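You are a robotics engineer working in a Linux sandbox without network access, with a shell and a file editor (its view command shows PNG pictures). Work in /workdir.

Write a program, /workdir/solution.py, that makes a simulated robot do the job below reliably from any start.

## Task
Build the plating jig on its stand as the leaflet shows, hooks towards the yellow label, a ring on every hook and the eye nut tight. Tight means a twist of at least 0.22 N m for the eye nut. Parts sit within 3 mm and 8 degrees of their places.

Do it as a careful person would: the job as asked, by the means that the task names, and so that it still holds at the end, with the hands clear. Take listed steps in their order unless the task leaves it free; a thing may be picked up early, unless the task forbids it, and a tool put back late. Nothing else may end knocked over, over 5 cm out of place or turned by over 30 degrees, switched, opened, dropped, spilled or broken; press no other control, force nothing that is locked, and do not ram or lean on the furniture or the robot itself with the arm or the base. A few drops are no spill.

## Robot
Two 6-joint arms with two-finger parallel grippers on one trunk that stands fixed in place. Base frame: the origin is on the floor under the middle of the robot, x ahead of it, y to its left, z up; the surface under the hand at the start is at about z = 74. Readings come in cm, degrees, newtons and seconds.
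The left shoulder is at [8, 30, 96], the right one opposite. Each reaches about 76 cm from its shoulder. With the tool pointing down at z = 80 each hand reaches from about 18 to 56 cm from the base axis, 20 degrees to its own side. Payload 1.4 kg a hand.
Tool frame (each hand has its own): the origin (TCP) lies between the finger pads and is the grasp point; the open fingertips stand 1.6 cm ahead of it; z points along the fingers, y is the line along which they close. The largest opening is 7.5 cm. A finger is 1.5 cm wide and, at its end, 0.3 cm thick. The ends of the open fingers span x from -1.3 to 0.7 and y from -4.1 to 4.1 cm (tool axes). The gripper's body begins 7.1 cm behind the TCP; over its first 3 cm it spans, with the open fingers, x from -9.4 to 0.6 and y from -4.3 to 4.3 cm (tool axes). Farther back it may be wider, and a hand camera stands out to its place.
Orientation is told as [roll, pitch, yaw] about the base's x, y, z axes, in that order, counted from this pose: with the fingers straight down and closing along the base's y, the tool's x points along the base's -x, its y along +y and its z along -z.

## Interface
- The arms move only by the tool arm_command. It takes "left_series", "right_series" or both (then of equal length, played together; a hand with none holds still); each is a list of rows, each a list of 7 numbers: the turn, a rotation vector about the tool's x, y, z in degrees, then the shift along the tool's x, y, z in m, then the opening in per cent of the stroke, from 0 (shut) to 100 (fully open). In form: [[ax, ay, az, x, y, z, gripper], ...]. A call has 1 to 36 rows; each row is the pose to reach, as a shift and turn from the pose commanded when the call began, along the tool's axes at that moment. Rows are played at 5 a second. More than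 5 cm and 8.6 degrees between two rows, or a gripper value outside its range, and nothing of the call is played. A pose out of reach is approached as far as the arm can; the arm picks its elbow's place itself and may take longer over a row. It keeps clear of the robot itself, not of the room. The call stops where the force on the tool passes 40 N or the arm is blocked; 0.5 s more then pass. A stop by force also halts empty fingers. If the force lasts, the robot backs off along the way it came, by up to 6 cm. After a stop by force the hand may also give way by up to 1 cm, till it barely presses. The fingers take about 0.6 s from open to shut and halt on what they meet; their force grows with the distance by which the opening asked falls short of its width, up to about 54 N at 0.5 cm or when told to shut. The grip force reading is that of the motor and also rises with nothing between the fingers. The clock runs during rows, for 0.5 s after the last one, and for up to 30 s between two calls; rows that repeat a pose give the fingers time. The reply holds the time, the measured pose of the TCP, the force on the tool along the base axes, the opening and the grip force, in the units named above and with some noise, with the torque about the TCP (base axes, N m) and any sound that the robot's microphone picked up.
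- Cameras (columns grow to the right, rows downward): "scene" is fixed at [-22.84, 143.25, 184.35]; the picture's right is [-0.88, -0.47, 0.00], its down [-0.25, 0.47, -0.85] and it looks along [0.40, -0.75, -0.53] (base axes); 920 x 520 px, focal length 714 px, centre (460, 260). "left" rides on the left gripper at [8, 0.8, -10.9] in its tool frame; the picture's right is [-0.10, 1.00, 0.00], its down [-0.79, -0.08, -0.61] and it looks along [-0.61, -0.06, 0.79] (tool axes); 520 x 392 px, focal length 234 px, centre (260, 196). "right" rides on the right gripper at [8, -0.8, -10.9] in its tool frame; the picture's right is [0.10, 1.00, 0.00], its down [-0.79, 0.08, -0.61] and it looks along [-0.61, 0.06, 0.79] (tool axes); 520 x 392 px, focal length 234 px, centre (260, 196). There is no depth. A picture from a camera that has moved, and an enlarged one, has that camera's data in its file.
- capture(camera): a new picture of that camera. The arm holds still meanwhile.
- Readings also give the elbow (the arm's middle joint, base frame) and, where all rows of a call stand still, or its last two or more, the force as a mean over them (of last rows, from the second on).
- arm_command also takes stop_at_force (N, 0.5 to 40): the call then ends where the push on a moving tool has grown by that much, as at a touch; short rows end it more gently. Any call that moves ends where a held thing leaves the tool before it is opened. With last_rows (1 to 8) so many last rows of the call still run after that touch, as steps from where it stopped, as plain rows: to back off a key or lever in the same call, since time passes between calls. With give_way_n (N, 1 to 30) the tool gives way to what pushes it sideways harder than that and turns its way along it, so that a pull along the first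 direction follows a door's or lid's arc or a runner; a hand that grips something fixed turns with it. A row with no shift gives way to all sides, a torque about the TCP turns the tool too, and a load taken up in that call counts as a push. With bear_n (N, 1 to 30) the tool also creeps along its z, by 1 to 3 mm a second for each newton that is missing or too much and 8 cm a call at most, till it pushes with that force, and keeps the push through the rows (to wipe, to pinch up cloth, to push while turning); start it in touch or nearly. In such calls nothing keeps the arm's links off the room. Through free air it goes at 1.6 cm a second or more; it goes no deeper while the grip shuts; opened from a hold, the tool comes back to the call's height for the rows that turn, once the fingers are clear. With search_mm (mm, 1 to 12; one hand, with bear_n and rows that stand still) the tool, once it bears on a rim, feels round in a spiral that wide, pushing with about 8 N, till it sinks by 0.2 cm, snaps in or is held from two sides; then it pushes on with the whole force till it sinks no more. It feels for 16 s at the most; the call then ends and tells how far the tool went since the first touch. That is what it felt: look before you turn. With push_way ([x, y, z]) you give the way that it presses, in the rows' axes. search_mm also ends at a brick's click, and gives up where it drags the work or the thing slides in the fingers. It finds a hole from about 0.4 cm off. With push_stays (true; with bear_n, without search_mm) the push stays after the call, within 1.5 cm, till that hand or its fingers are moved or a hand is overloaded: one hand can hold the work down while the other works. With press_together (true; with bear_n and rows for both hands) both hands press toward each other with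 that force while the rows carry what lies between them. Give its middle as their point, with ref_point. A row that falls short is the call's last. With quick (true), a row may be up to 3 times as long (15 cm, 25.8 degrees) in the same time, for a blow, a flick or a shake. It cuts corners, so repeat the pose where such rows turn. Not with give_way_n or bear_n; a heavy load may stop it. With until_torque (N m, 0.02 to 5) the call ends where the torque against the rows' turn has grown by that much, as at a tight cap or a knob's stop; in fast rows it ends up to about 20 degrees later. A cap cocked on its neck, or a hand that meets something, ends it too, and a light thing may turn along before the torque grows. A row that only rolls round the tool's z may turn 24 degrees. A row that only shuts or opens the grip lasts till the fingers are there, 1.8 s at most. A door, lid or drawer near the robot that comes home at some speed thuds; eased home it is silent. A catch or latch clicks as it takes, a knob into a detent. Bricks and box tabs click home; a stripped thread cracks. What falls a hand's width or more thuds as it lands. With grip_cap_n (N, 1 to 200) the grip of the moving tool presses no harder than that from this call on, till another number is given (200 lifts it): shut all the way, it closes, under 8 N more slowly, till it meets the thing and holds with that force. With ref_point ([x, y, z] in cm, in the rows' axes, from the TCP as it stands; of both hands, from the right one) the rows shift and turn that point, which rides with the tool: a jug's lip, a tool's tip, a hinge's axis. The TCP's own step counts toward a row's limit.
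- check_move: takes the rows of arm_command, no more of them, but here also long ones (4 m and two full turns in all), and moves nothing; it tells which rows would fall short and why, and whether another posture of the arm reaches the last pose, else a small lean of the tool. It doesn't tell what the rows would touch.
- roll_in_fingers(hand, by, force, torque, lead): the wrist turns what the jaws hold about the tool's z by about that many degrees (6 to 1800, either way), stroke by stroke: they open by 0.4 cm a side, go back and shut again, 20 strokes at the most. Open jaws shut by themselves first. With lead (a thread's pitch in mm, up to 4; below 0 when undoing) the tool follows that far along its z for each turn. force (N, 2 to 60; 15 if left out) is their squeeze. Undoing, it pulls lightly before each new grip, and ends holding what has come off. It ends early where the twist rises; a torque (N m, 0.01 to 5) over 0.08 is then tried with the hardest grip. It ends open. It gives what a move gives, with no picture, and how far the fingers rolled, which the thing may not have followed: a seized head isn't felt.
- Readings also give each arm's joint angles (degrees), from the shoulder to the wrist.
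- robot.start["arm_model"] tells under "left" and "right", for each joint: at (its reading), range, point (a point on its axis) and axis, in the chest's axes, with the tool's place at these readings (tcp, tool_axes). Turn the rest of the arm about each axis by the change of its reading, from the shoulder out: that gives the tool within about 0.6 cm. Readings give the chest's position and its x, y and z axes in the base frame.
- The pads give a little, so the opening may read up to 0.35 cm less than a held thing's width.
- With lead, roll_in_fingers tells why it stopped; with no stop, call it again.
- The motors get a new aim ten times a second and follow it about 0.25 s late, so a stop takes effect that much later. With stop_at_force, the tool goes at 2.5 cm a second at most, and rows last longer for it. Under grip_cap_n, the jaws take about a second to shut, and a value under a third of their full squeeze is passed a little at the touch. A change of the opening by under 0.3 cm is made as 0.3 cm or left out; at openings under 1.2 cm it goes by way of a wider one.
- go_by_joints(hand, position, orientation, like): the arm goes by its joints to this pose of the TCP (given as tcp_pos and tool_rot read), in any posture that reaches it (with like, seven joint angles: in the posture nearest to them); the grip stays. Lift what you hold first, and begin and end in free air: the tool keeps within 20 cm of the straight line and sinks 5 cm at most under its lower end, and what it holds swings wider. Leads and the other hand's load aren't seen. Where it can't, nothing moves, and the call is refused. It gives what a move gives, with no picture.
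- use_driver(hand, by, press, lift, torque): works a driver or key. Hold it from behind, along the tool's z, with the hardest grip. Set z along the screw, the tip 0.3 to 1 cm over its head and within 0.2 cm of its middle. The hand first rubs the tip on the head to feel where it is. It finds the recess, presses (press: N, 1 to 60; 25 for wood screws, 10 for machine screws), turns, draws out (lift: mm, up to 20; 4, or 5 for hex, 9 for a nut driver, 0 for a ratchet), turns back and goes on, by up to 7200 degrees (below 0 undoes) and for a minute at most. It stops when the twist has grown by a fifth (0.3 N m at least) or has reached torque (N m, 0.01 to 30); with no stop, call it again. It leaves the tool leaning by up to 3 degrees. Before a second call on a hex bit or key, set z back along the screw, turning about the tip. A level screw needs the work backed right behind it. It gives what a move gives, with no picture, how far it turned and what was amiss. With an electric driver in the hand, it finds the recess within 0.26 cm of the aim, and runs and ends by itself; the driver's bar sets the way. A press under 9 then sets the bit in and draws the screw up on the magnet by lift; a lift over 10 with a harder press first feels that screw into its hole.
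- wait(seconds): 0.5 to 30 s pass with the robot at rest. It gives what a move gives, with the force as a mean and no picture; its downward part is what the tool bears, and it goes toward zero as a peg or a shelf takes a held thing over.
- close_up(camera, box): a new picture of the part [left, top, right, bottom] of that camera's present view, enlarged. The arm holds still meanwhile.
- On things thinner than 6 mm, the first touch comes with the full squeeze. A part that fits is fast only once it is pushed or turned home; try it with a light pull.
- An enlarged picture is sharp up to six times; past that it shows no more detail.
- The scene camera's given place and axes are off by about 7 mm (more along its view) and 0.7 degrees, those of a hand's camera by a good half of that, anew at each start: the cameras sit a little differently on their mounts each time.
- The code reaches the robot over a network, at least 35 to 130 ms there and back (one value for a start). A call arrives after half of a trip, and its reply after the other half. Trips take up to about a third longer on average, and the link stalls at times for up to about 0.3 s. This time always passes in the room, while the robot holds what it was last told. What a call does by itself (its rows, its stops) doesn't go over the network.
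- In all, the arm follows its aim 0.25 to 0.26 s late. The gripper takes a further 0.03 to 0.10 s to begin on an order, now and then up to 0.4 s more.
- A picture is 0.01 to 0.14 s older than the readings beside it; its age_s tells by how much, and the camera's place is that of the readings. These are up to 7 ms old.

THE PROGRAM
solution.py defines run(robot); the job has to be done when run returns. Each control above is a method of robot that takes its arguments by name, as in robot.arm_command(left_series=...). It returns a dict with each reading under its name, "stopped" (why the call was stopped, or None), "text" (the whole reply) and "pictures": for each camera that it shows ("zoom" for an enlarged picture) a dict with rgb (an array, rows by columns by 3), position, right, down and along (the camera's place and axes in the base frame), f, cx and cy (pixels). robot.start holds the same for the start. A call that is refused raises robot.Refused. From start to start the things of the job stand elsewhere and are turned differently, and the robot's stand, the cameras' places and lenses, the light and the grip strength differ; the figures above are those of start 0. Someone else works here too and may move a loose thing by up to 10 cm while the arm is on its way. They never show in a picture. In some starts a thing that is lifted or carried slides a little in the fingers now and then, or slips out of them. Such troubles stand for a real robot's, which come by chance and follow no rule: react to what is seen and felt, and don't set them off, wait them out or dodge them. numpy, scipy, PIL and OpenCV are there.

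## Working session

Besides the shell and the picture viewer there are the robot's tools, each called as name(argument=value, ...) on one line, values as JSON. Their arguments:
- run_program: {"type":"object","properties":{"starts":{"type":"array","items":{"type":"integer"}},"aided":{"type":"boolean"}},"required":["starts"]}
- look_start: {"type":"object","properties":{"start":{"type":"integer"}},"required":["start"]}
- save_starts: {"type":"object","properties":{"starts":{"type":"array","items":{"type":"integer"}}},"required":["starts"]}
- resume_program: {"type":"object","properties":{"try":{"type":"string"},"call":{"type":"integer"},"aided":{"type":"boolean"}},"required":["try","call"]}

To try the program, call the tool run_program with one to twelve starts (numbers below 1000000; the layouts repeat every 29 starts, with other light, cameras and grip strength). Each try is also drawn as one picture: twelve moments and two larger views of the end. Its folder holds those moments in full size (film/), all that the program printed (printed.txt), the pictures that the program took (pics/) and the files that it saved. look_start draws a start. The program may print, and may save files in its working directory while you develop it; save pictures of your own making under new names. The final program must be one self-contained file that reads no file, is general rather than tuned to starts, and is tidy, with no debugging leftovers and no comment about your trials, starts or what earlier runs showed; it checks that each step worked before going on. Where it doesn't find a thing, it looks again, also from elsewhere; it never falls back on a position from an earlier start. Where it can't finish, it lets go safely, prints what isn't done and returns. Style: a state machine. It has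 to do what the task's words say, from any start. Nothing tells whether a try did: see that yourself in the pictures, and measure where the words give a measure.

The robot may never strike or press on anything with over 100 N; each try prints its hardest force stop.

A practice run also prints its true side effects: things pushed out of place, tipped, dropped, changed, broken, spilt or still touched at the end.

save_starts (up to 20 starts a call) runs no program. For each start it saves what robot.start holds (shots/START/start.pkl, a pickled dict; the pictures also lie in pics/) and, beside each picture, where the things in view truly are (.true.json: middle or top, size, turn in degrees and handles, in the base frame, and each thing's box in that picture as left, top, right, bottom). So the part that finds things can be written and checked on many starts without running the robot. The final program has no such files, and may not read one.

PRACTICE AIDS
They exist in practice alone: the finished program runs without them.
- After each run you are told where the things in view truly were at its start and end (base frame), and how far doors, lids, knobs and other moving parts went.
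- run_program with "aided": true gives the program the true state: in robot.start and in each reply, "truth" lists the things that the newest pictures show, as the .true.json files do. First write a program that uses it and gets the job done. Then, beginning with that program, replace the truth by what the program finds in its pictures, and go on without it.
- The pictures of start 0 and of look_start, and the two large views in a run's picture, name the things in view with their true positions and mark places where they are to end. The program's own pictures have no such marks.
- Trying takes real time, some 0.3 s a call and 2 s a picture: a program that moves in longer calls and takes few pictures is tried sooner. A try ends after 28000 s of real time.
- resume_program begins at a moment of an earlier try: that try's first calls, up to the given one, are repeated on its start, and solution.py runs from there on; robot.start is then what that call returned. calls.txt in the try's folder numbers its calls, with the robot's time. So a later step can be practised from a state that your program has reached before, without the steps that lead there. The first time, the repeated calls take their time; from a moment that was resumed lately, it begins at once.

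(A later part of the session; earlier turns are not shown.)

View /workdir/v/a.png

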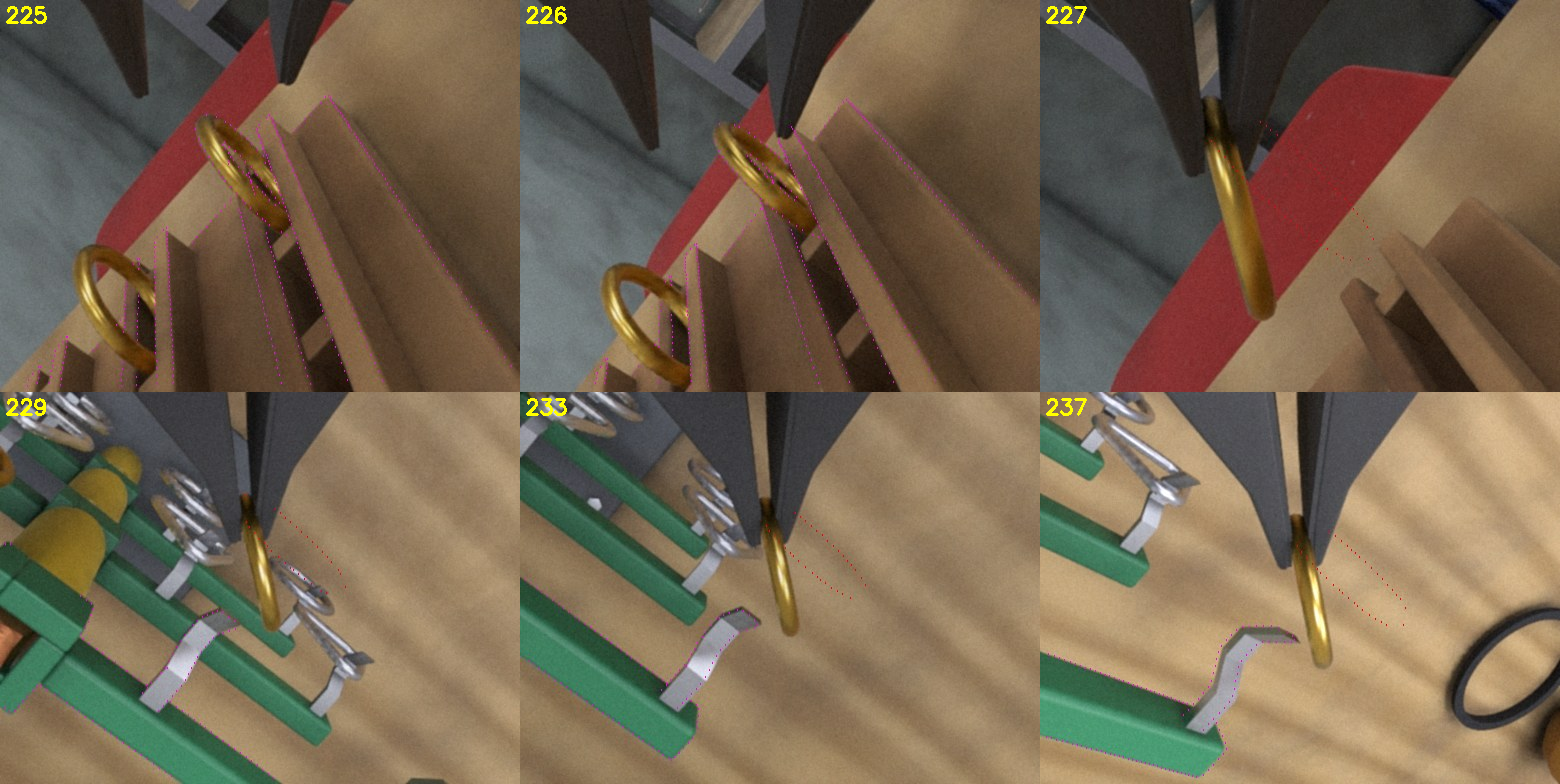

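```bash
cd /workdir && cat src/f_plan.py
```

```text
# ---------------------------------------------------------------- grasps, places and plans

STAND_OFF, LIFT = 4.0, 3.0
WIDE_GAPE, NUT_PILOT = 5.4, 0.65
THREAD_LEAD, THREAD_TRAVEL = 0.16, 1120
NUT_SEAT = STUD_FOOT + WASHER_HEIGHT
Hold = namedtuple("Hold", "pose width cost lifts shallow", defaults=(True, False))
Plan = namedtuple("Plan", "hand thing grasp hold berth")
Swing = namedtuple("Swing", "hand pitch middle half flat")


def hold(point, azimuth, pitch, spot, width, cost=0.0, lifts=True, roll=0.0):
    """A grasp, in the thing's frame, that brings a spot (x, z) of the tool to the point."""
    return Hold(shift(*point) @ pointing(azimuth, pitch, roll) @ shift(-spot[0], 0, -spot[1]), width, cost, lifts)


def low_tip(pitch):
    """The spot of the fingertip that comes nearest to the table."""
    return 0.6 * np.clip(pitch / 30, -0.9, 1), 1.6


def bar_holds():
    """By the hub from the hooks' side, to build with; by the hub otherwise, to turn; by an arm or hook, to drag."""
    holds = [hold((-0.55 * side, 0, 0.25 + 1.17 * math.sin(math.radians(pitch))), 90 - 90 * side, pitch,
                  (-0.55, 1.6), 2.8, 0.2) for side in (1, -1) for pitch in (30, 44, 47, 50, 53)]
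    holds += [hold((-0.55, 0, 0.25), 0, pitch, (0.62, 1.6), 2.8, 3) for pitch in (90, 110, 130)]
    for azimuth in (90, -90):
        holds += [hold((0, 0, 0.3), azimuth, pitch, low_tip(pitch), 2.8) for pitch in (0, 15, 30, 45)]
        holds += [hold((0, y, 0.3), azimuth, pitch, low_tip(pitch), 1.04, 0.5, False)
                  for y in (-9.5, -6.5, 6.5, 9.5) for pitch in (15, 30, 45)]
        holds += [hold((0, math.copysign(10, -azimuth), 0.3), azimuth + skew, pitch, low_tip(pitch), 1.04, cost, False)
                  for skew, pitch, cost in ((0, 50, 1), (14, 45, 3), (-14, 45, 3), (27, 42, 5), (-27, 42, 5))]
    holds += [each._replace(pose=shift(z=HUB_HEIGHT) @ turn("x", 180) @ each.pose) for each in holds if each.lifts]
    pinches = [(-2.6, 0.05, 35, 0, 1), (-2.6, 0.05, 50, 0, 1), (-3.1, 0.25, 52, 0, 2)]
    pinches += [(-2.9, 0.3, 55, sign * roll, roll / 8) for roll in (15, 25) for sign in (1, -1)]
    return holds + [hold((x, y, z), 0, pitch, low_tip(pitch), 0.56, cost, False, roll)
                    for y in HOOK_PLACES for x, z, pitch, roll, cost in pinches]


def nut_holds():
    """By the eye, flat or across; for a nut that has toppled, by the collar or with the fingertips across the eye."""
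    holds = [hold((0, 0, EYE_CENTRE), azimuth, pitch, (0, 0.2), width, cost)
             for azimuth, width, cost in ((90, 0.7, 0), (0, 3.45, 1.5))
             for pitch in (-45, -35, -20, 0, 12, 25, 40, 48, 54, 57)]
    holds += [hold((0, 0, 0.9), 90, pitch, (0, 1.1), 2.4, 2.5) for pitch in (52, 58, 64)]
    holds += [hold((0, 0, 0.6), 0, pitch, (0, 1.25), 2.4, 3) for pitch in (-60, -45, 76, 83, 90, 100, 115, 130, 145)]
    return holds + [hold((0.4, 0, EYE_CENTRE), 0, pitch, (-0.5, 1.6), 3.45, 4.5) for pitch in (56, 62, 70)]


def ring_holds(kind):
    """Pinches of the wire: skewed about it, leaning along it, and more or less deep between the fingers."""
    line, thickness, _ = SHAPES[kind].wire
    places = (-1.4, -0.7, 0, 0.7, 1.4) if kind == "triangle ring" else (0,)
    upright = itertools.product(places, range(-45, 46, 15), range(-60, 61, 20), (0.75, 1.0))
    skewed = itertools.product((0,), (-90, -75, -60, 60, 75, 90), (-45, -25, 0, 25, 45), (0.9, 1.35))
    holds = []
    for along, twist, lean, depth in itertools.chain(upright, skewed):
        T = (turn("x", 180) @ shift(0, along, -line[:, 2].min()) @ turn("y", twist) @ pointing(90, lean)
             @ shift(0.1, 0, -depth))
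        if hand_shape(2 * thickness + 0.35).distance(carry(inverse(T), line)).min() > thickness - 0.02:
            cost = (twist / 60) ** 2 + (lean / 110) ** 2 + 1.2 * (depth - 0.75)
            holds.append(Hold(T, 2 * thickness, cost, shallow=depth > 1.2))
    return holds


HOLDS = {
    "tube": [hold((0, 0, z), 0, pitch, (0, 0.9), 2.8, pitch < 0)
             for pitch in (-35, 0, 25, 45, 52, 58, 64) for z in (1.0, 1.5)]
    + [hold((0, 0, 1.0), 0, pitch, (0, 0.9), 2.8, 2.0) for pitch in (-80, -65, -50, 72, 80, 90)],
    "bar": bar_holds(),
    "washer": [hold((0, 0, -WASHER_HEIGHT / 2), 0, pitch, low_tip(pitch), 2.8, abs(pitch) / 100)
               for pitch in (-30, 0, 20, 35, 42, 50, 55)],
    "nut": nut_holds(),
    **{kind: ring_holds(kind) for kind in RING_KINDS},
}


@lru_cache(maxsize=None)
def symmetries(kind):
    """Turns after which a thing looks the same."""
    if kind in RING_KINDS:
        spins, flip = turn("x", np.arange(0, 360, 120 if kind == "triangle ring" else 15)), turn("z", 180)
    elif kind in ("tube", "washer"):
        spins, flip = turn("z", np.arange(0, 360, 12)), turn("x", 180)
    else:
        return turn("z", [0, 180] if kind == "nut" else [0])
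    return np.concatenate([spins, spins @ flip])


class Berth:
    """A place for a thing on an anchor (None: the table), the poses that will do there, and the way in.

    The way is a list of moves of the goal in the anchor's frame, from the stand-off to where the hand lets go.
    A part that is lost within the catchment, along x and y, may have dropped into the berth.
    """

    catchment = (2.2, 3.5)

    def __init__(self, kind, anchor, rest, way, slack):
        self.kind, self.anchor, self.rest, self.way, self.slack = kind, anchor, rest, way, slack
        self.goals, self.costs, self.thing = rest @ symmetries(kind), 0.0, None

    def base(self):
        return np.eye(4) if self.anchor is None else self.anchor.world()

    def place(self):
        return self.base() @ self.rest


class PostBerth(Berth):
    """A place on the post, at a level above the table; entry is the rise at which the part clears the stud."""

    catchment = (10.0, 10.0)

    def __init__(self, kind, stand, level):
        self.entry = STUD_TOP - level
        way = shift(z=np.r_[self.entry + 1.8, np.linspace(self.entry, 0, int(self.entry / 5) + 2)])
        super().__init__(kind, stand, shift(z=level - SHAPES[kind].corners[0, 2]), way,
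                         spread(0.05, 0.05, 0.1, 1.5, 1.5, 2.5))


class NutBerth(PostBerth):
    """Where the nut starts on the thread: so that it comes tight with its eye about edge-on to the shoulder."""

    def __init__(self, stand, shoulder):
        super().__init__("nut", stand, STUD_TOP - NUT_PILOT)
        facing, offsets = azimuth_of(-carry(inverse(stand.world()), shoulder)), np.arange(-25, 26, 5)
        self.goals = self.rest @ turn("z", facing + THREAD_TRAVEL + 80 + np.r_[offsets, offsets + 180])
        self.costs, self.slack = np.tile(offsets / 20, 2) ** 2, spread(0.03, 0.03, 0.2, 0.7, 0.7, 15)


class HookBerth(Berth):
    """A ring's place on a hook; the ring may come in swung a little about the hook's dip.

    It is let go just above its place: the least pressure on a hook tilts the bar, which shakes as it falls back.
    """

    def __init__(self, kind, bar, place):
        line, thickness, _ = SHAPES[kind].wire
        drop, gap = (2.0, 0.55) if kind == "triangle ring" else (math.sqrt((line[0, 1] - thickness) ** 2 - 0.08), 0.3)
        way = shift([-3.3, -2.0, -1.1, 0, 0], 0, [drop + 0.72, drop + 0.72, drop + 0.68, drop + 0.1, gap])
        self.dip, swings = shift(DIP_X, place, DIP_Z), np.array([0, -7, 7, -14, 14])
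        super().__init__(kind, bar, self.dip @ shift(z=-drop), way, spread(0.25, 0.1, 0.08, 4, 3, 8))
        self.goals = ((self.dip @ turn("y", swings) @ shift(z=-drop))[:, None] @ symmetries(kind)).reshape(-1, 4, 4)
        self.costs = np.repeat((swings / 11) ** 2, len(symmetries(kind)))


def post_berths(stand, shoulder):
    """The places on the post, from the bottom up."""
    berths, level = [], PLATE_TOP
    for kind in ("tube", "bar") * 3 + ("washer",):
        berths.append(PostBerth(kind, stand, level))
        level += np.ptp(SHAPES[kind].corners[:, 2])
    return berths + [NutBerth(stand, shoulder)]


def table_berth(kind, rest, way=shift(z=[LIFT, 0.05])):
    return Berth(kind, None, rest, way, in_own_axes(ON_TABLE + LEVEL, pose(rest[:3, :3], (0, 0, 0))))


def rests_for(thing):
    """Poses in which to set a thing down: a quarter turn nearer to upright than it lies, or else as it lies."""
    poses, up = resting(thing.kind, True), thing.world()[2, 2]
    lies = min(2 if up < -0.7 and thing.kind == "bar" else int(abs(up) < 0.7), len(poses) - 1)
    return poses[max(lies - 1, 0):lies + 1]


def lift_for(thing):
    """How far a thing is raised once it is gripped."""
    return {"hand": 0.0, "bar": 0.5}.get(thing.support(), LIFT)


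class Planner:
    """Rates grasps by the joints' spare travel and the room round the hand; below zero means impossible.

    So that a step that failed is tried another way, a whim above zero rates the holds partly by chance, and postures
    in which an arm has failed twice are shunned.
    """

    def __init__(self, bench):
        self.bench, self.whim, self.failures = bench, 0.0, []

    def rate(self, hand, stages, costs, left_out=()):
        """Score of each candidate; a stage holds their tool poses and openings at one moment."""
        least_spare, least_room = (3, 0.2) if hand.load is None else (1, 0.05)
        alive, spare, joints = np.flatnonzero(np.isfinite(costs)), np.full(len(costs), 25.0), []
        failures = np.reshape([angles for each, angles in self.failures if each is hand], (-1, 6))
        for tools, _ in stages:
            joints.append(np.zeros((len(costs), 6)))
            joints[-1][alive], left = hand.solve(tools[alive])
            spare[alive] = np.minimum(spare[alive], left)
            alive = alive[(spare[alive] > least_spare) & ((cdist(joints[-1][alive], failures) < 15).sum(1) < 2)]
        ease = 15 + 1.5 * np.sqrt(np.maximum(spare, 0) / 25) - costs
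        alive = alive[np.argsort(-ease[alive] + RANDOM.uniform(0, 1, len(alive)))][:700]
        room = np.full(len(costs), 1.5)
        for (_, openings), angles in zip(stages, joints):
            if len(alive):
                found = self.bench.clearance(hand, angles[alive], openings[alive], left_out, alone=True)
                room[alive] = np.minimum(room[alive], found)
                alive = alive[room[alive] > least_room]
        score = np.full(len(costs), -np.inf)
        score[alive] = ease[alive] + 1.2 * np.log(room[alive])
        return score

    def picks(self, hand, thing, T, wanted=True, dragging=False):
        """For each hold, the score of the best way to take the thing at T, and that grasp."""
        holds = HOLDS[thing.kind]
        grasps = symmetries(thing.kind) @ np.array([hold.pose for hold in holds])[:, None]
        tools = (shift(z=0.4 * thing.propped) @ T @ grasps).reshape(-1, 4, 4)
        apt = np.array([(hold.lifts or dragging) and (thing.parent is None or not hold.shallow) for hold in holds])
        costs = [hold.cost for hold in holds] + RANDOM.uniform(0, self.whim, len(holds))
        costs, widths = (np.repeat(each, grasps.shape[1])
                         for each in (np.where(apt & wanted, costs, np.inf), [hold.width for hold in holds]))
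        stages = [(tools @ shift(z=-STAND_OFF * share), widths + GAPE) for share in (0, 0.5, 1)]
        stages += [(tools, widths + 0.7), (shift(z=0 if dragging else lift_for(thing)) @ tools, widths)]
        score = self.rate(hand, stages, costs, [thing]).reshape(len(holds), -1)
        return score.max(1), grasps[np.arange(len(holds)), score.argmax(1)]

    def places(self, hand, berth, holds, wanted=True, left_out=()):
        """For each hold, the score of the best way into the berth, and that goal."""
        goals = (berth.goals @ np.array([hold.pose for hold in holds])[:, None]).reshape(-1, 4, 4)
        widths = np.repeat([hold.width for hold in holds], len(berth.goals))
        costs = np.where(wanted, np.zeros(len(holds)), np.inf)[:, None] + berth.costs + np.zeros(len(berth.goals))
        way = berth.base() @ berth.way
        last = way[-1] @ goals
        gripped = way if berth.kind in RING_KINDS else way[:-1]
        stages = [(last, widths + LET_GO)] + [(move @ goals, widths) for move in gripped[::-1]]
        stages.append((last @ shift(z=-STAND_OFF), widths + LET_GO))
        score = self.rate(hand, stages, costs.ravel(), left_out).reshape(len(holds), -1)
        return score.max(1), berth.goals[score.argmax(1)]

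    def deliver(self, hand, berths):
        """The best of the berths for what a hand holds, and the goal there; None if it can reach none."""
        held = [hand.hold._replace(pose=inverse(hand.load.T))]
        options = [(*self.places(hand, berth, held), berth) for berth in berths]
        options = [(score[0], berth, goals[0]) for score, goals, berth in options if score[0] > 0]
        return max(options, key=lambda option: option[0])[1:] if options else None

    def later_picks(self, hand, thing, T, wanted=True):
        """The scores that the holds will have once the jig stands."""
        self.bench.foreseen = [(JIG, stand.world()) for stand in self.bench.all_of("stand")]
        scores = self.picks(hand, thing, T, wanted)[0]
        self.bench.foreseen = []
        return scores

    def hemmed_in(self, thing):
        """Whether neither hand could lift the thing once the jig stands."""
        return not any(np.isfinite(self.later_picks(hand, thing, thing.world())).any() for hand in self.bench.hands)

    def clearing_plans(self, parts):
        """Plans that take a part off another on which it has fallen."""
        def overlap(lifted, other):
            balls, T = load_balls(lifted.kind), inverse(other.world()) @ shift(z=[0.8, 1.6, 2.4]) @ lifted.world()
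            return max((balls[:, 3] - other.shape.distance(points)).max() for points in carry(T, balls[:, :3]))

        for upper, lower in itertools.permutations([part for part in parts if part.parent is None], 2):
            if upper.tries["moved"] < 3 and overlap(lower, upper) > max(overlap(upper, lower), 0.3):
                yield self.move(upper, lambda spot: 1)

    def ring_plans(self, rings, berths):
        """Plans, best first and None where there is none, that take one of the rings to a hook or on its way."""
        yield self.direct(rings, berths)
        yield from (self.fetch(ring, berths[0]) for ring in rings)

    def stack_plans(self, parts, berths):
        """Plans, best first and None where there is none, that lead to a part in the first of the post's berths.

        Parts that the jig would hem in are used first, or are moved out, farthest first, before the next bar goes on.
        """
        kind, berth_for = berths[0].kind, {berth.kind: berth for berth in berths[::-1]}
        hemmed = [part for part in parts if part.kind in berth_for and part.tries["moved"] < 5 and self.hemmed_in(part)]
        first = self.direct([part for part in hemmed if part.kind == kind], berths[:1])
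        for part in hemmed[::-1] if kind == "bar" else []:
            if first is None or part is not first.thing:
                yield self.relay(part, berth_for[part.kind]) or self.bring_near(part)
        yield first
        parts = [part for part in parts if part.kind == kind]
        yield self.direct(parts, berths[:1])
        yield from (self.relay(part, berths[0]) for part in parts)
        yield from (self.bring_near(part) for part in parts)

    def direct(self, things, berths):
        """A plan that takes one of the things to one of the berths and leaves good plans for the other berths."""
        holds = HOLDS[berths[0].kind]
        scores, plans = np.full((len(berths), max(len(things), len(berths))), -100.0), {}
        for hand in self.bench.hands if things else []:
            picks = [self.picks(hand, thing, thing.world()) for thing in things]
            wanted = np.any([np.isfinite(score) for score, _ in picks], 0)
            for row, berth in enumerate(berths if wanted.any() else []):
                placing = self.places(hand, berth, holds, wanted, things if len(things) == 1 else ())[0]
                for column, (picking, grasps) in enumerate(picks):
                    best = np.argmax(picking + placing)
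                    if picking[best] + placing[best] > scores[row, column]:
                        scores[row, column] = picking[best] + placing[best]
                        plans[row, column] = Plan(hand, things[column], grasps[best], holds[best], berth)
        pairs = [pair for pair in zip(*linear_sum_assignment(-scores)) if pair in plans]
        return plans[max(pairs, key=scores.__getitem__)] if pairs else None

    def fetch(self, thing, berth):
        """A plan that takes the thing with the best hold there is, whether or not that suits the berth."""
        options = [(*self.picks(hand, thing, thing.world()), hand) for hand in self.bench.hands]
        score, grasps, hand = max(options, key=lambda option: option[0].max())
        best = score.argmax()
        return Plan(hand, thing, grasps[best], HOLDS[thing.kind][best], berth) if score[best] > 0 else None

    def handover(self, giver, berths):
        """Joint angles at which a hand best holds out its ring, and the plan of the hand that takes it."""
        bench, ring, taker = self.bench, giver.load, giver.partner
        holds = HOLDS[ring.kind]
        ends = np.array([self.places(taker, berth, holds, left_out=[ring])[0] for berth in berths])
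        lows, highs = (32, -10, TABLE + 12, -30, 20, -100), (48, 10, TABLE + 30, 100, 100, 100)
        x, y, z, inward, pitch, roll = RANDOM.uniform(lows, highs, (600, 6)).T
        joints, spare = giver.solve(shift(x, y, z) @ pointing(-giver.sign * inward, pitch, roll))
        joints = joints[spare > 12]
        joints, options = joints[bench.clearance(giver, joints, loaded=True, alone=True) > 2.5], []
        for count, angles in enumerate(joints[:40]):
            bench.giver = giver.parts(angles) + [(CAMERA, giver.frames(angles)[-1])]
            onward = ends.max(0) if count < 25 and np.isfinite(ends).any() else np.zeros(len(holds))
            picking, grasps = self.picks(taker, ring, giver.frames(angles)[-1] @ ring.T, np.isfinite(onward))
            best = np.argmax(picking + onward)
            plan = Plan(taker, ring, grasps[best], holds[best], berths[ends[:, best].argmax()])
            options += [(picking[best] + onward[best], angles, plan)] if picking[best] > 0 else []
            if len(options) >= 6:
                break
        bench.giver = []
        return max(options, key=lambda option: option[0])[1:] if options else None

    def swing(self, nut, flat):
        """The best way to swing a hand round the nut's eye, or None.

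        A wide swing allows a quarter turn from any start; a flat one is short and begins flat on the eye.
        """
        eye, half, options = carry(nut.world(), (0, 0, EYE_CENTRE)), 20 if flat else 50, []
        for hand in self.bench.hands:
            middles = (azimuth_of(nut.world()[:, 0]) + np.array([95, -85]) - half if flat else
                       azimuth_of(eye - hand.origin[:3, 3]) + np.arange(-20, 21, 10))
            pitches, middles = (grid.ravel() for grid in np.meshgrid(np.arange(25, 86, 5), middles))
            tools = [shift(*eye) @ pointing(middles + aside, pitches) for aside in (half, 0, -half)]
            stages = [(T, np.full(len(T), WIDE_GAPE)) for T in tools + [tools[0] @ shift(z=-STAND_OFF)] * flat]
            score = self.rate(hand, stages, np.abs(pitches - 55) / 50, [nut])
            options += [(score.max(), Swing(hand, pitches[score.argmax()], middles[score.argmax()], half, flat))]
        score, swing = max(options, key=lambda option: option[0])
        return swing if score > 0 else None

    def free_spots(self, thing, count, rest):
        """Resting poses with room round them, where the parts were seen: so many near the thing, as many anywhere."""
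        balls = load_balls(thing.kind)
        places = RANDOM.uniform([25, -35, -180], [65, 65, 180], (60 * count, 3))
        places = places[np.argsort(np.linalg.norm(places[:, :2] - thing.world()[:2, 3], axis=1)
                                   * RANDOM.uniform(0.3, 1, len(places)))]
        spots = shift(*places[:, :2].T, TABLE) @ turn("z", places[:, 2]) @ rest
        points = carry(spots, balls[:, :3])
        room = 4 - self.bench.beyond_edges(points)
        for shape, T in self.bench.solids(thing):
            room = np.minimum(room, shape.distance(carry(inverse(T), points).reshape(-1, 3)).reshape(room.shape))
        spots = spots[(room - balls[:, 3]).min(1) > 3.0]
        return np.concatenate([spots[:count], RANDOM.permutation(spots[count:])[:count]])

    def aside(self, hand):
        """A berth on the table for what a hand holds: in a resting pose if that can be, else as it is held."""
        thing, balls = hand.load, load_balls(hand.load.kind)
        tilted = pose(thing.world()[:3, :3], (0, 0, 0))
        as_held = shift(z=(balls[:, 3] - carry(tilted, balls[:, :3])[:, 2]).max()) @ tilted
        for rest in rests_for(thing) + [as_held]:
            for spot in self.free_spots(thing, 60, rest):
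                berth = table_berth(thing.kind, spot)
                if self.deliver(hand, [berth]):
                    return berth
        return None

    def relay(self, thing, berth):
        """A plan that sets the thing down where a hand can then take it to the berth."""
        hands = self.bench.hands
        ends = [self.places(hand, berth, HOLDS[thing.kind], left_out=[thing])[0] for hand in hands]
        return self.move(thing, lambda spot: max((self.later_picks(hand, thing, spot, np.isfinite(end)) + end).max()
                                                 for hand, end in zip(hands, ends)))

    def bring_near(self, thing):
        """A plan that sets the thing down where clearly more holds reach it, or else drags it nearer."""
        def holds_at(T):
            return sum(np.isfinite(self.later_picks(hand, thing, T)).sum() for hand in self.bench.hands)

        needed = holds_at(thing.world()) + 2
        return self.move(thing, lambda spot: holds_at(spot) - needed) or self.drag(thing)

    def move(self, thing, worth):
        """A plan that sets the thing down on a free spot whose worth is above zero."""
        holds, hands, options = HOLDS[thing.kind], self.bench.hands, []
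        picks = [self.picks(hand, thing, thing.world()) for hand in hands]
        rests = rests_for(thing) if np.isfinite([score for score, _ in picks]).any() else []
        for spot in (spot for rest in rests for spot in self.free_spots(thing, 150, rest)):
            onward, stop = worth(spot), table_berth(thing.kind, spot)
            for hand, (picking, grasps) in zip(hands, picks) if onward > 0 else []:
                total = picking + self.places(hand, stop, holds, np.isfinite(picking), [thing])[0]
                best = total.argmax()
                if total[best] > 0:
                    options.append((onward + total[best], Plan(hand, thing, grasps[best], holds[best], stop)))
            if len(options) >= 6:
                break
        return max(options, key=lambda option: option[0])[1] if options else None

    def drag(self, thing):
        """A plan that pulls a far thing along the table towards the robot."""
        holds, T, balls = HOLDS[thing.kind], thing.world(), load_balls(thing.kind)
        outside = self.bench.beyond_edges(carry(T, balls[:, :3])).max()
        for length, aside, hand in itertools.product((12, 7, 4), (0, 25, -25, 50, -50), self.bench.hands):
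            picking, grasps = self.picks(hand, thing, T, dragging=True)
            pull = length * turn("z", azimuth_of(hand.origin[:3, 3] - T[:3, 3]) + aside)[:3, 0]
            stop = table_berth(thing.kind, shift(*pull) @ T, shift(*np.outer(-pull, [0.6, 0.3, 0])))
            swept = carry(stop.way @ stop.rest, balls[:, :3]).reshape(-1, 3)
            room = min(shape.distance(carry(inverse(place), swept)).min() for shape, place in self.bench.solids(thing))
            if room > 2 and self.bench.beyond_edges(swept).max() < max(outside, 1.0):
                total = picking + self.places(hand, stop, holds, np.isfinite(picking), [thing])[0]
                if total.max() > 0:
                    return Plan(hand, thing, grasps[total.argmax()], holds[total.argmax()]._replace(lifts=False), stop)
        return None
```

```bash
cd /workdir && sed -n 800,872p runs/029_start177/log.txt | cut -c1-200; cat dev/hooks.py | head -120
```

```text
[823s c469]   mv r 6 at [51.79 -5.59 96.53] miss [ 0.02 -0.06  0.01] 0.3 F [-0.2, -0.7, 1.5] w 0.35 55.3
[823s c469] == release cpu 96
[824s c470]   grip (1.7000000000000002, 3) 1.76 0.0
[828s c471]   mv r 12 at [51.72 -9.41 97.93] miss [-0.02 -0.08 -0.01] 0.1 F [-5.8, 1.5, -0.9] w 1.76 0.1
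[828s c471] == check_ring cpu 96
[828s c472]   p211 l f1131 bar ok q0.84 n164 s0 [ 0.03  0.01 -0.02  0.04 -0.05  0.01]
[828s c472]   p211 l f1131 small ring ok q0.92 n143 s1 [ 0.13  0.04  0.05 -0.07 -0.19 -2.49]
[828s c473]   p212 r f779 bar ok q0.72 n157 s2 [-0.18 -0.41 -0.07  0.02 -0.    0.14]
[828s c473]   p212 r f779 small ring ok q0.76 n55 s0 [-0.06  0.02  0.05  0.01  0.52 -0.27]
[828s c473] == choose cpu 97
[828s c473]   plan right small ring [ 53.82 -29.17  76.71] z [ 0.25 -0.1  -0.96] cost 0.40 w 0.4 to [51.81  4.78 96.02]
[828s c473] == reach cpu 99
[834s c474]   mv r 15 at [ 52.25 -29.18  82.56] miss [-0.21 -0.04 -0.39] 0.6 F [1.1, 0.6, 1.0] w 2.34 0.1
[834s c475]   p213 r f757 rack ok q0.98 n419 s1 [ 0.17 -0.08  0.   -0.03 -0.19 -0.06]
[834s c475]   p213 r f757 small ring ok q0.79 n66 s6 [ -0.22   0.02  -0.03   0.02 -14.53   0.05]
[834s c475] == grasp cpu 99
[834s c475] !! grasp: the small ring is not as it was seen
[834s c475] == recover cpu 99
[834s c475] == choose cpu 99
[834s c475]   plan right small ring [ 53.62 -29.17  76.71] z [ 0.01  0.09 -1.  ] cost 0.40 w 0.4 to [51.81  4.77 96.02]
[834s c475] == reach cpu 101
[843s c476]   mv r 31 at [ 53.09 -29.14  83.14] miss [-0.02 -0.05  0.07] 0.2 F [-5.8, 1.7, -0.2] w 2.34 0.1
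[843s c477]   p214 r f769 rack ok q0.97 n398 s0 [-0.07  0.06  0.07  0.05  0.02  0.04]
[843s c477]   p214 r f769 small ring ok q0.96 n52 s13 [ 0.06 -0.03  0.06  0.53  7.77  0.2 ]
[843s c477] == grasp cpu 101
[846s c478]   mv r 9 at [ 53.8  -29.06  80.67] miss [ 0.06 -0.12  0.  ] 0.5 F [-7.8, 1.0, 0.5] w 2.34 0.0
[846s c479]   p215 r f683 rack ok q0.88 n372 s2 [-0.23 -0.07 -0.01 -0.01  0.21  0.05]
[846s c479]   p215 r f683 small ring ok q0.71 n70 s2 [ 0.02 -0.04 -0.02 -0.2   1.37 -0.15]
[848s c480]   mv r 5 at [ 53.33 -28.93  78.89] miss [-0.25 -0.1  -0.26] 0.5 F [-2.0, -0.5, 0.9] w 2.34 0.0
[852s c481]   mv r 9 at [ 53.34 -28.85  78.84] miss [-0.27 -0.03 -0.31] 0.6 F [-1.1, -0.9, 1.9] w 2.34 0.1
[855s c482]   mv r 9 at [ 53.45 -28.8   78.89] miss [-0.16  0.03 -0.26] 0.3 F [0.3, -0.4, 1.7] w 2.34 0.2
[857s c483]   grip (0, 4) 0.38 55.0
[857s c483] == lift cpu 101
[859s c484]   mv r 6 at [ 53.83 -28.81  82.61] miss [ 0.22 -0.02  0.67] 0.7 F [-0.6, -0.4, -0.6] w 0.35 55.2
[859s c485]   p216 r f848 small ring ok q0.88 n24 s3 [-0.26  0.15 -0.07  2.59  6.91 -2.6 ]
[859s c485] == bring cpu 102
[863s c486]   mv l 17 at [ 18.38  37.94 104.18] miss [ 0.01 -0.01 -0.1 ] 0.2 F [1.7, -1.6, 1.4] w 4.06 0.0
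[873s c488]   mv r 38 at [48.39  2.68 98.65] miss [-0.05 -0.03 -0.23] 0.5 F [-1.3, 0.8, 0.5] w 0.35 54.8
[873s c488] == hang cpu 102
[876s c489]   mv l 14 at [ 33.82  16.97 106.18] miss [-0.1   0.15  0.13] 0.2 F [-1.1, 1.1, -2.1] w 4.06 0.0
[876s c490]   p217 l f602 stand ok q0.88 n17 s0 [ 0.04 -0.04  0.07 -0.02 -0.07 -0.02]
[876s c490]   p217 l f602 bar ok q0.85 n188 s1 [ 0.17 -0.08  0.03 -0.02  0.21 -0.76]
[876s c491]   p218 l f1168 bar ok q0.75 n151 s1 [ 0.13 -0.05 -0.06  0.13  0.07  0.25]
[876s c491]   p218 l f1168 small ring ok q0.82 n97 s2 [-0.04  0.07 -0.05 -0.2   0.55 -1.94]
[876s c492]   p219 r f462 stand ok q0.89 n19 s0 [-0.05  0.07  0.03 -0.   -0.05  0.08]
[876s c492]   p219 r f462 bar ok q0.81 n297 s0 [ 0.01  0.03 -0.   -0.06  0.05  0.25]
[876s c493]   p220 r f487 bar ok q0.75 n234 s0 [-0.02 -0.09 -0.   -0.02  0.02 -0.09]
[876s c493]   p220 r f487 small ring ok q0.77 n26 s5 [ 0.05 -0.08  0.1   0.28 -0.3  -3.24]
[881s c494]   mv r 11 at [49.79  2.48 99.08] miss [ 0.08 -0.01  0.22] 0.1 F [-6.0, -1.3, -2.3] w 0.35 54.2
[883s c495]   mv r 9 at [49.78  2.46 98.92] miss [ 0.05 -0.01  0.08] 0.5 F [-5.9, -1.9, -0.9] w 0.35 55.8
[887s c496]   mv r 14 at [51.69  2.61 98.22] miss [-0.01 -0.    0.05] 0.4 F [-7.5, -1.1, -2.0] w 0.35 54.4
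[887s c497]   p221 l f1168 bar ok q0.72 n207 s0 [ 0.    0.01  0.    0.13 -0.17  0.32]
[887s c497]   p221 l f1168 small ring ok q0.90 n86 s2 [ 0.15 -0.03 -0.14  0.95 -2.91  0.23]
[887s c498]   p222 r f519 bar ok q0.79 n172 s1 [-0.03 -0.2   0.03  0.11  0.22 -0.21]
[887s c498]   p222 r f519 small ring NO q0.00 n9 s0 [0. 0. 0. 0. 0. 0.]
[887s c498] == seat cpu 104
[890s c499]   mv r 7 at [51.87  2.71 97.32] miss [ 0.17 -0.03  0.17] 0.4 F [-5.9, -2.2, -1.9] w 0.35 54.8
[890s c499] == release cpu 104
[891s c500]   grip (1.7000000000000002, 3) 1.76 0.0
[894s c501]   mv r 7 at [51.71 -0.67 99.54] miss [ 0.06 -0.04 -0.01] 0.2 F [-0.6, 0.6, -2.0] w 1.76 0.0
[894s c501] == check_ring cpu 104
[894s c502]   p223 l f1168 bar ok q0.76 n246 s3 [-0.14  0.01  0.02  0.14 -0.09  0.66]
[894s c502]   p223 l f1168 small ring ok q0.90 n105 s2 [ 0.2  -0.05  0.04 -0.03 -2.77 -1.14]
[894s c503]   p224 r f769 bar ok q0.71 n295 s5 [-0.1  -0.17  0.26 -0.27 -0.46 -0.03]
[894s c503]   p224 r f769 small ring ok q0.83 n48 s1 [ 0.07 -0.03 -0.03 -0.3  -0.58 -0.83]
[894s c503] == choose cpu 104
[894s c503]   plan left small ring [ 41.21 -29.19  76.67] z [ 0.54 -0.64 -0.54] cost 0.99 w 0.4 to [51.81 12.72 96.07]
[894s c503] == reach cpu 106
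[901s c504]   mv l 18 at [ 38.43 -25.83  80.68] miss [-0.11  0.1  -0.14] 0.2 F [-1.3, 5.2, 1.4] w 2.34 0.1
[901s c505]   p225 l f796 rack ok q0.74 n409 s1 [ 0.   -0.01  0.16 -0.25 -0.13  0.2 ]
[901s c505]   p225 l f796 small ring ok q0.88 n78 s1 [-0.14  0.01  0.07 -0.06 -4.69  0.1 ]
[901s c505] == grasp cpu 106
[903s c506]   mv l 5 at [ 39.64 -27.58  79.46] miss [ 0.07 -0.04  0.03] 0.2 F [-2.0, 6.1, 2.4] w 2.34 0.0


# ================= practice hooks =================
import pickle, time, os, sys, traceback, types
np.set_printoptions(precision=2, suppress=True, linewidth=200)
class OutOfTime(BaseException): pass
import signal
def _alarm(*a): raise OutOfTime()
try: signal.signal(signal.SIGVTALRM,_alarm);signal.setitimer(signal.ITIMER_VIRTUAL,900)
except Exception: pass
class Dev: limit=1500; n=0; calls=0; t=0; pend=None; verbose=True; log=None; stop=None
def six(T): return step_of(T)*[1,1,1,57.296,57.296,57.296]
def say(*a):
    if Dev.log is None: Dev.log=open('log.txt','w')
    print(f'[{Dev.t:.0f}s c{Dev.calls}]',*a,flush=True,file=Dev.log)
_print=print
def print(*a,**k):
    if 'file' not in k: say('!!',*a);_print(f'[{Dev.t:.0f}s]',*a,flush=True)
    else: _print(*a,**k)
class Spy:
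    def __init__(s,robot): s.r=robot;s.start=robot.start;s.Refused=robot.Refused
    def __getstate__(s): return {}
    def __getattr__(s,name):
        if name.startswith('__') or name=='r': raise AttributeError(name)
        f=getattr(s.r,name)
        def call(**kw):
            if Dev.t>Dev.limit or Dev.calls>Dev.limit*1.2 or time.process_time()>900: raise OutOfTime()
            r=f(**kw);Dev.calls+=1;Dev.t=r.get('time',Dev.t)
            if r.get('truth') and r.get('pictures'): pickle.dump((Dev.calls,Dev.t,getattr(Dev,'state',''),r['truth']),open('truths.pkl','ab'))
            if getattr(Dev,'watch',0) and name=='arm_command':
                pickle.dump((Dev.calls,Dev.t,getattr(Dev,'state',''),s.r.capture(camera='scene').get('truth')),open('truths.pkl','ab'))
            if r.get('stopped'): say('STOPPED',r['stopped'])
            for line in r.get('text','').split('\n'):
                if any(w in line.lower() for w in('sound','heard','microphone','out of reach')): say('  >>',line)
            return r
        return call
def flush_picture():
    if Dev.pend is None: return
    view,name,marks=Dev.pend;Dev.pend=None
    im=np.ascontiguousarray(view.rgb[:,:,::-1].astype(np.uint8))
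    for px,col in marks:
        for p in px: cv2.rectangle(im,(int(p[0]),int(p[1])),(int(p[0]),int(p[1])+1),col,-1)
    cv2.imwrite(name,np.ascontiguousarray(im[::-1,::-1]),[1,88])
_picture=Hand.picture
def picture(self,box=None):
    flush_picture();v=_picture(self,box);Dev.n+=1;v.n=Dev.n;v.side=self.side;v.call=Dev.calls;Dev.pend=(v,f'o{Dev.n:03d}.jpg',[]);return v
Hand.picture=picture
_fit=Bench.fit;_trial=Bench.trial;_absorb=Belief.absorb;_lead=Bench.hooks_lead;Dev.trials=[]
def trial(self,view,thing):
    f=_trial(self,view,thing);Dev.trials.append(f);return f
def absorb(self,frame,camera,fit):
    Dev.absorbed=fit;return _absorb(self,frame,camera,fit)
def hooks_lead(self,view,bar):
    r=_lead(self,view,bar)
    if r<0.1: say(f'  hooks lead {r:.2f}')
    return r
Bench.trial=trial;Belief.absorb=absorb;Bench.hooks_lead=hooks_lead
def fit(self,view,thing,*a,**k):
    if self.surveyed and getattr(Dev,'keep',0):
        view.refresh();T=thing.world()
        pickle.dump(dict(call=view.call,n=view.n,kind=thing.kind,camera=view.camera,cast=view.cast,T=T,prior=self.belief.relative(thing,view.frame,T[:3,3])[1],slack=thing.slack,
            things=[(t.kind,t.world()) for t in self.things if t is not thing and not t.lost],hands=[(h.width,h.frames(h.joints)) for h in self.hands],held=any(h.load is thing for h in self.hands)),open('fits.pkl','ab'))
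    Dev.trials=[];Dev.absorbed=None
    r=_fit(self,view,thing,*a,**k);f=Dev.absorbed or max(Dev.trials,key=lambda f:f.quality)
    if r is not None:
        if Dev.pend and Dev.pend[0] is view:
            view.refresh();Dev.pend[2].append((view.project(outline(view,thing.shape,thing.world(),self.hiders(thing),7)[0]),(255,0,255) if r else (0,0,255)))
    if Dev.verbose and (self.surveyed or (thing.kind not in RING_KINDS and r is not None)): say(f'  p{view.n} {view.side[0]} f{view.focal:.0f} {thing.kind} {"ok" if r else "NO"} q{f.quality:.2f} n{f.count} s{f.surprise:.0f}',f.step*[1,1,1,57.3,57.3,57.3])
    return r
Bench.fit=fit
_steer=Hand.steer
def steer(self,goals,free=True,**o):
    before=self.joints.copy();r=_steer(self,goals,free,**o);T=self.frames(goals[-1])[-1]
    pickle.dump(dict(side=self.side,call=Dev.calls,state=getattr(Dev,'state',''),ran=r,free=free,goals=np.array(goals),before=before,aim=self.aim.copy(),reading=self.reading.copy(),joints=self.joints.copy(),heading=self.heading.copy(),lag=self.lag.copy(),
        load=self.load and (self.load.kind,self.load.T),ft=self.reply[self.side+'_ft_force']+self.reply[self.side+'_wrist_torque']),open('moves.pkl','ab'))
    say(f'  mv {self.side[0]} {len(goals)} at',self.pose()[:3,3],'miss',self.miss(T),f'{apart(self.pose(),T)[1]:.1f} F',self.reply[self.side+'_ft_force'],'w',self.width,self.reply[self.side+'_grasp_force']);return r
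Hand.steer=steer
_grip=Hand.grip
def grip(self,*a,**k):
    r=_grip(self,*a,**k);say('  grip',a,r,self.reply[self.side+'_grasp_force']);return r
Hand.grip=grip
def report(bench):
    for t in bench.things:
        if t.kind not in RING_KINDS: say(t.kind,six(t.world()),'LOST'*t.lost)
    for h in bench.hands: say(h.side,h.linkage.offsets,six(h.base.T),'lag',h.lag.T.ravel(),'cast',h.cast)
def checkpoint(b,name):
    m=types.ModuleType(__name__);m.__dict__.update(globals());old=sys.modules.get(__name__);sys.modules[__name__]=m
    for h in b.bench.hands: h.reply={k:v for k,v in h.reply.items() if k!='pictures'}
    pickle.dump((b,Dev.calls,Dev.n),open(name,'wb'))
    if old is not None: sys.modules[__name__]=old
class Unp(pickle.Unpickler):
    def find_class(s,mod,name): return globals()[name] if name in globals() and not mod.startswith(('numpy','scipy','builtins','collections')) else super().find_class(mod,name)
def restore(name,robot):
    b,Dev.calls,Dev.n=Unp(open(name,'rb')).load()
    for h in b.bench.hands: h.robot=robot
    for t in b.bench.things: t.shape=SHAPES[t.kind];t.put_at=getattr(t,'put_at',t.T)
    b.fresh_starts=getattr(b,'fresh_starts',0)
    return b
def traced(name):
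    f=getattr(Builder,name)
    def g(self):
        say(f'== {name}',f'cpu {time.process_time():.0f}');Dev.state=name
        if name in('choose',):
            checkpoint(self,f'ck{Dev.calls:04d}.pkl')
            if not getattr(Dev,'rep',0): Dev.rep=1;report(self.bench)
            if getattr(Dev,'only',None): self.berths=[b for k,b in enumerate(self.berths) if k in Dev.only];Dev.only=None
            if Dev.stop and Dev.stop(self): return None
        try: r=f(self)
        except Trouble: raise
        except Exception: print('BUG',traceback.format_exc());raise
        if r is not None and r.__name__=='reach':
            p=self.plan;say('  plan',p.hand.side,p.thing.kind,p.thing.world()[:3,3],'z',(p.thing.world()@p.grasp)[:3,2],'cost %.2f'%p.hold.cost,'w',p.hold.width,'to',(p.berth.base()@p.berth.rest)[:3,3])
        return r
    g.__name__=name;setattr(Builder,name,g)
for _n in 'survey search choose rethink start_afresh give_up reach grasp lift pull offer part_hands bring thread slide hang unhook review seat set_down put_aside release check check_ring face_nut wind tighten inspect recover finish'.split():
    if hasattr(Builder,_n): traced(_n)
def final_truth(robot,b):
    out={}
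    for cam in ('scene','left','right'):
        t=robot.capture(camera=cam).get('truth')
```

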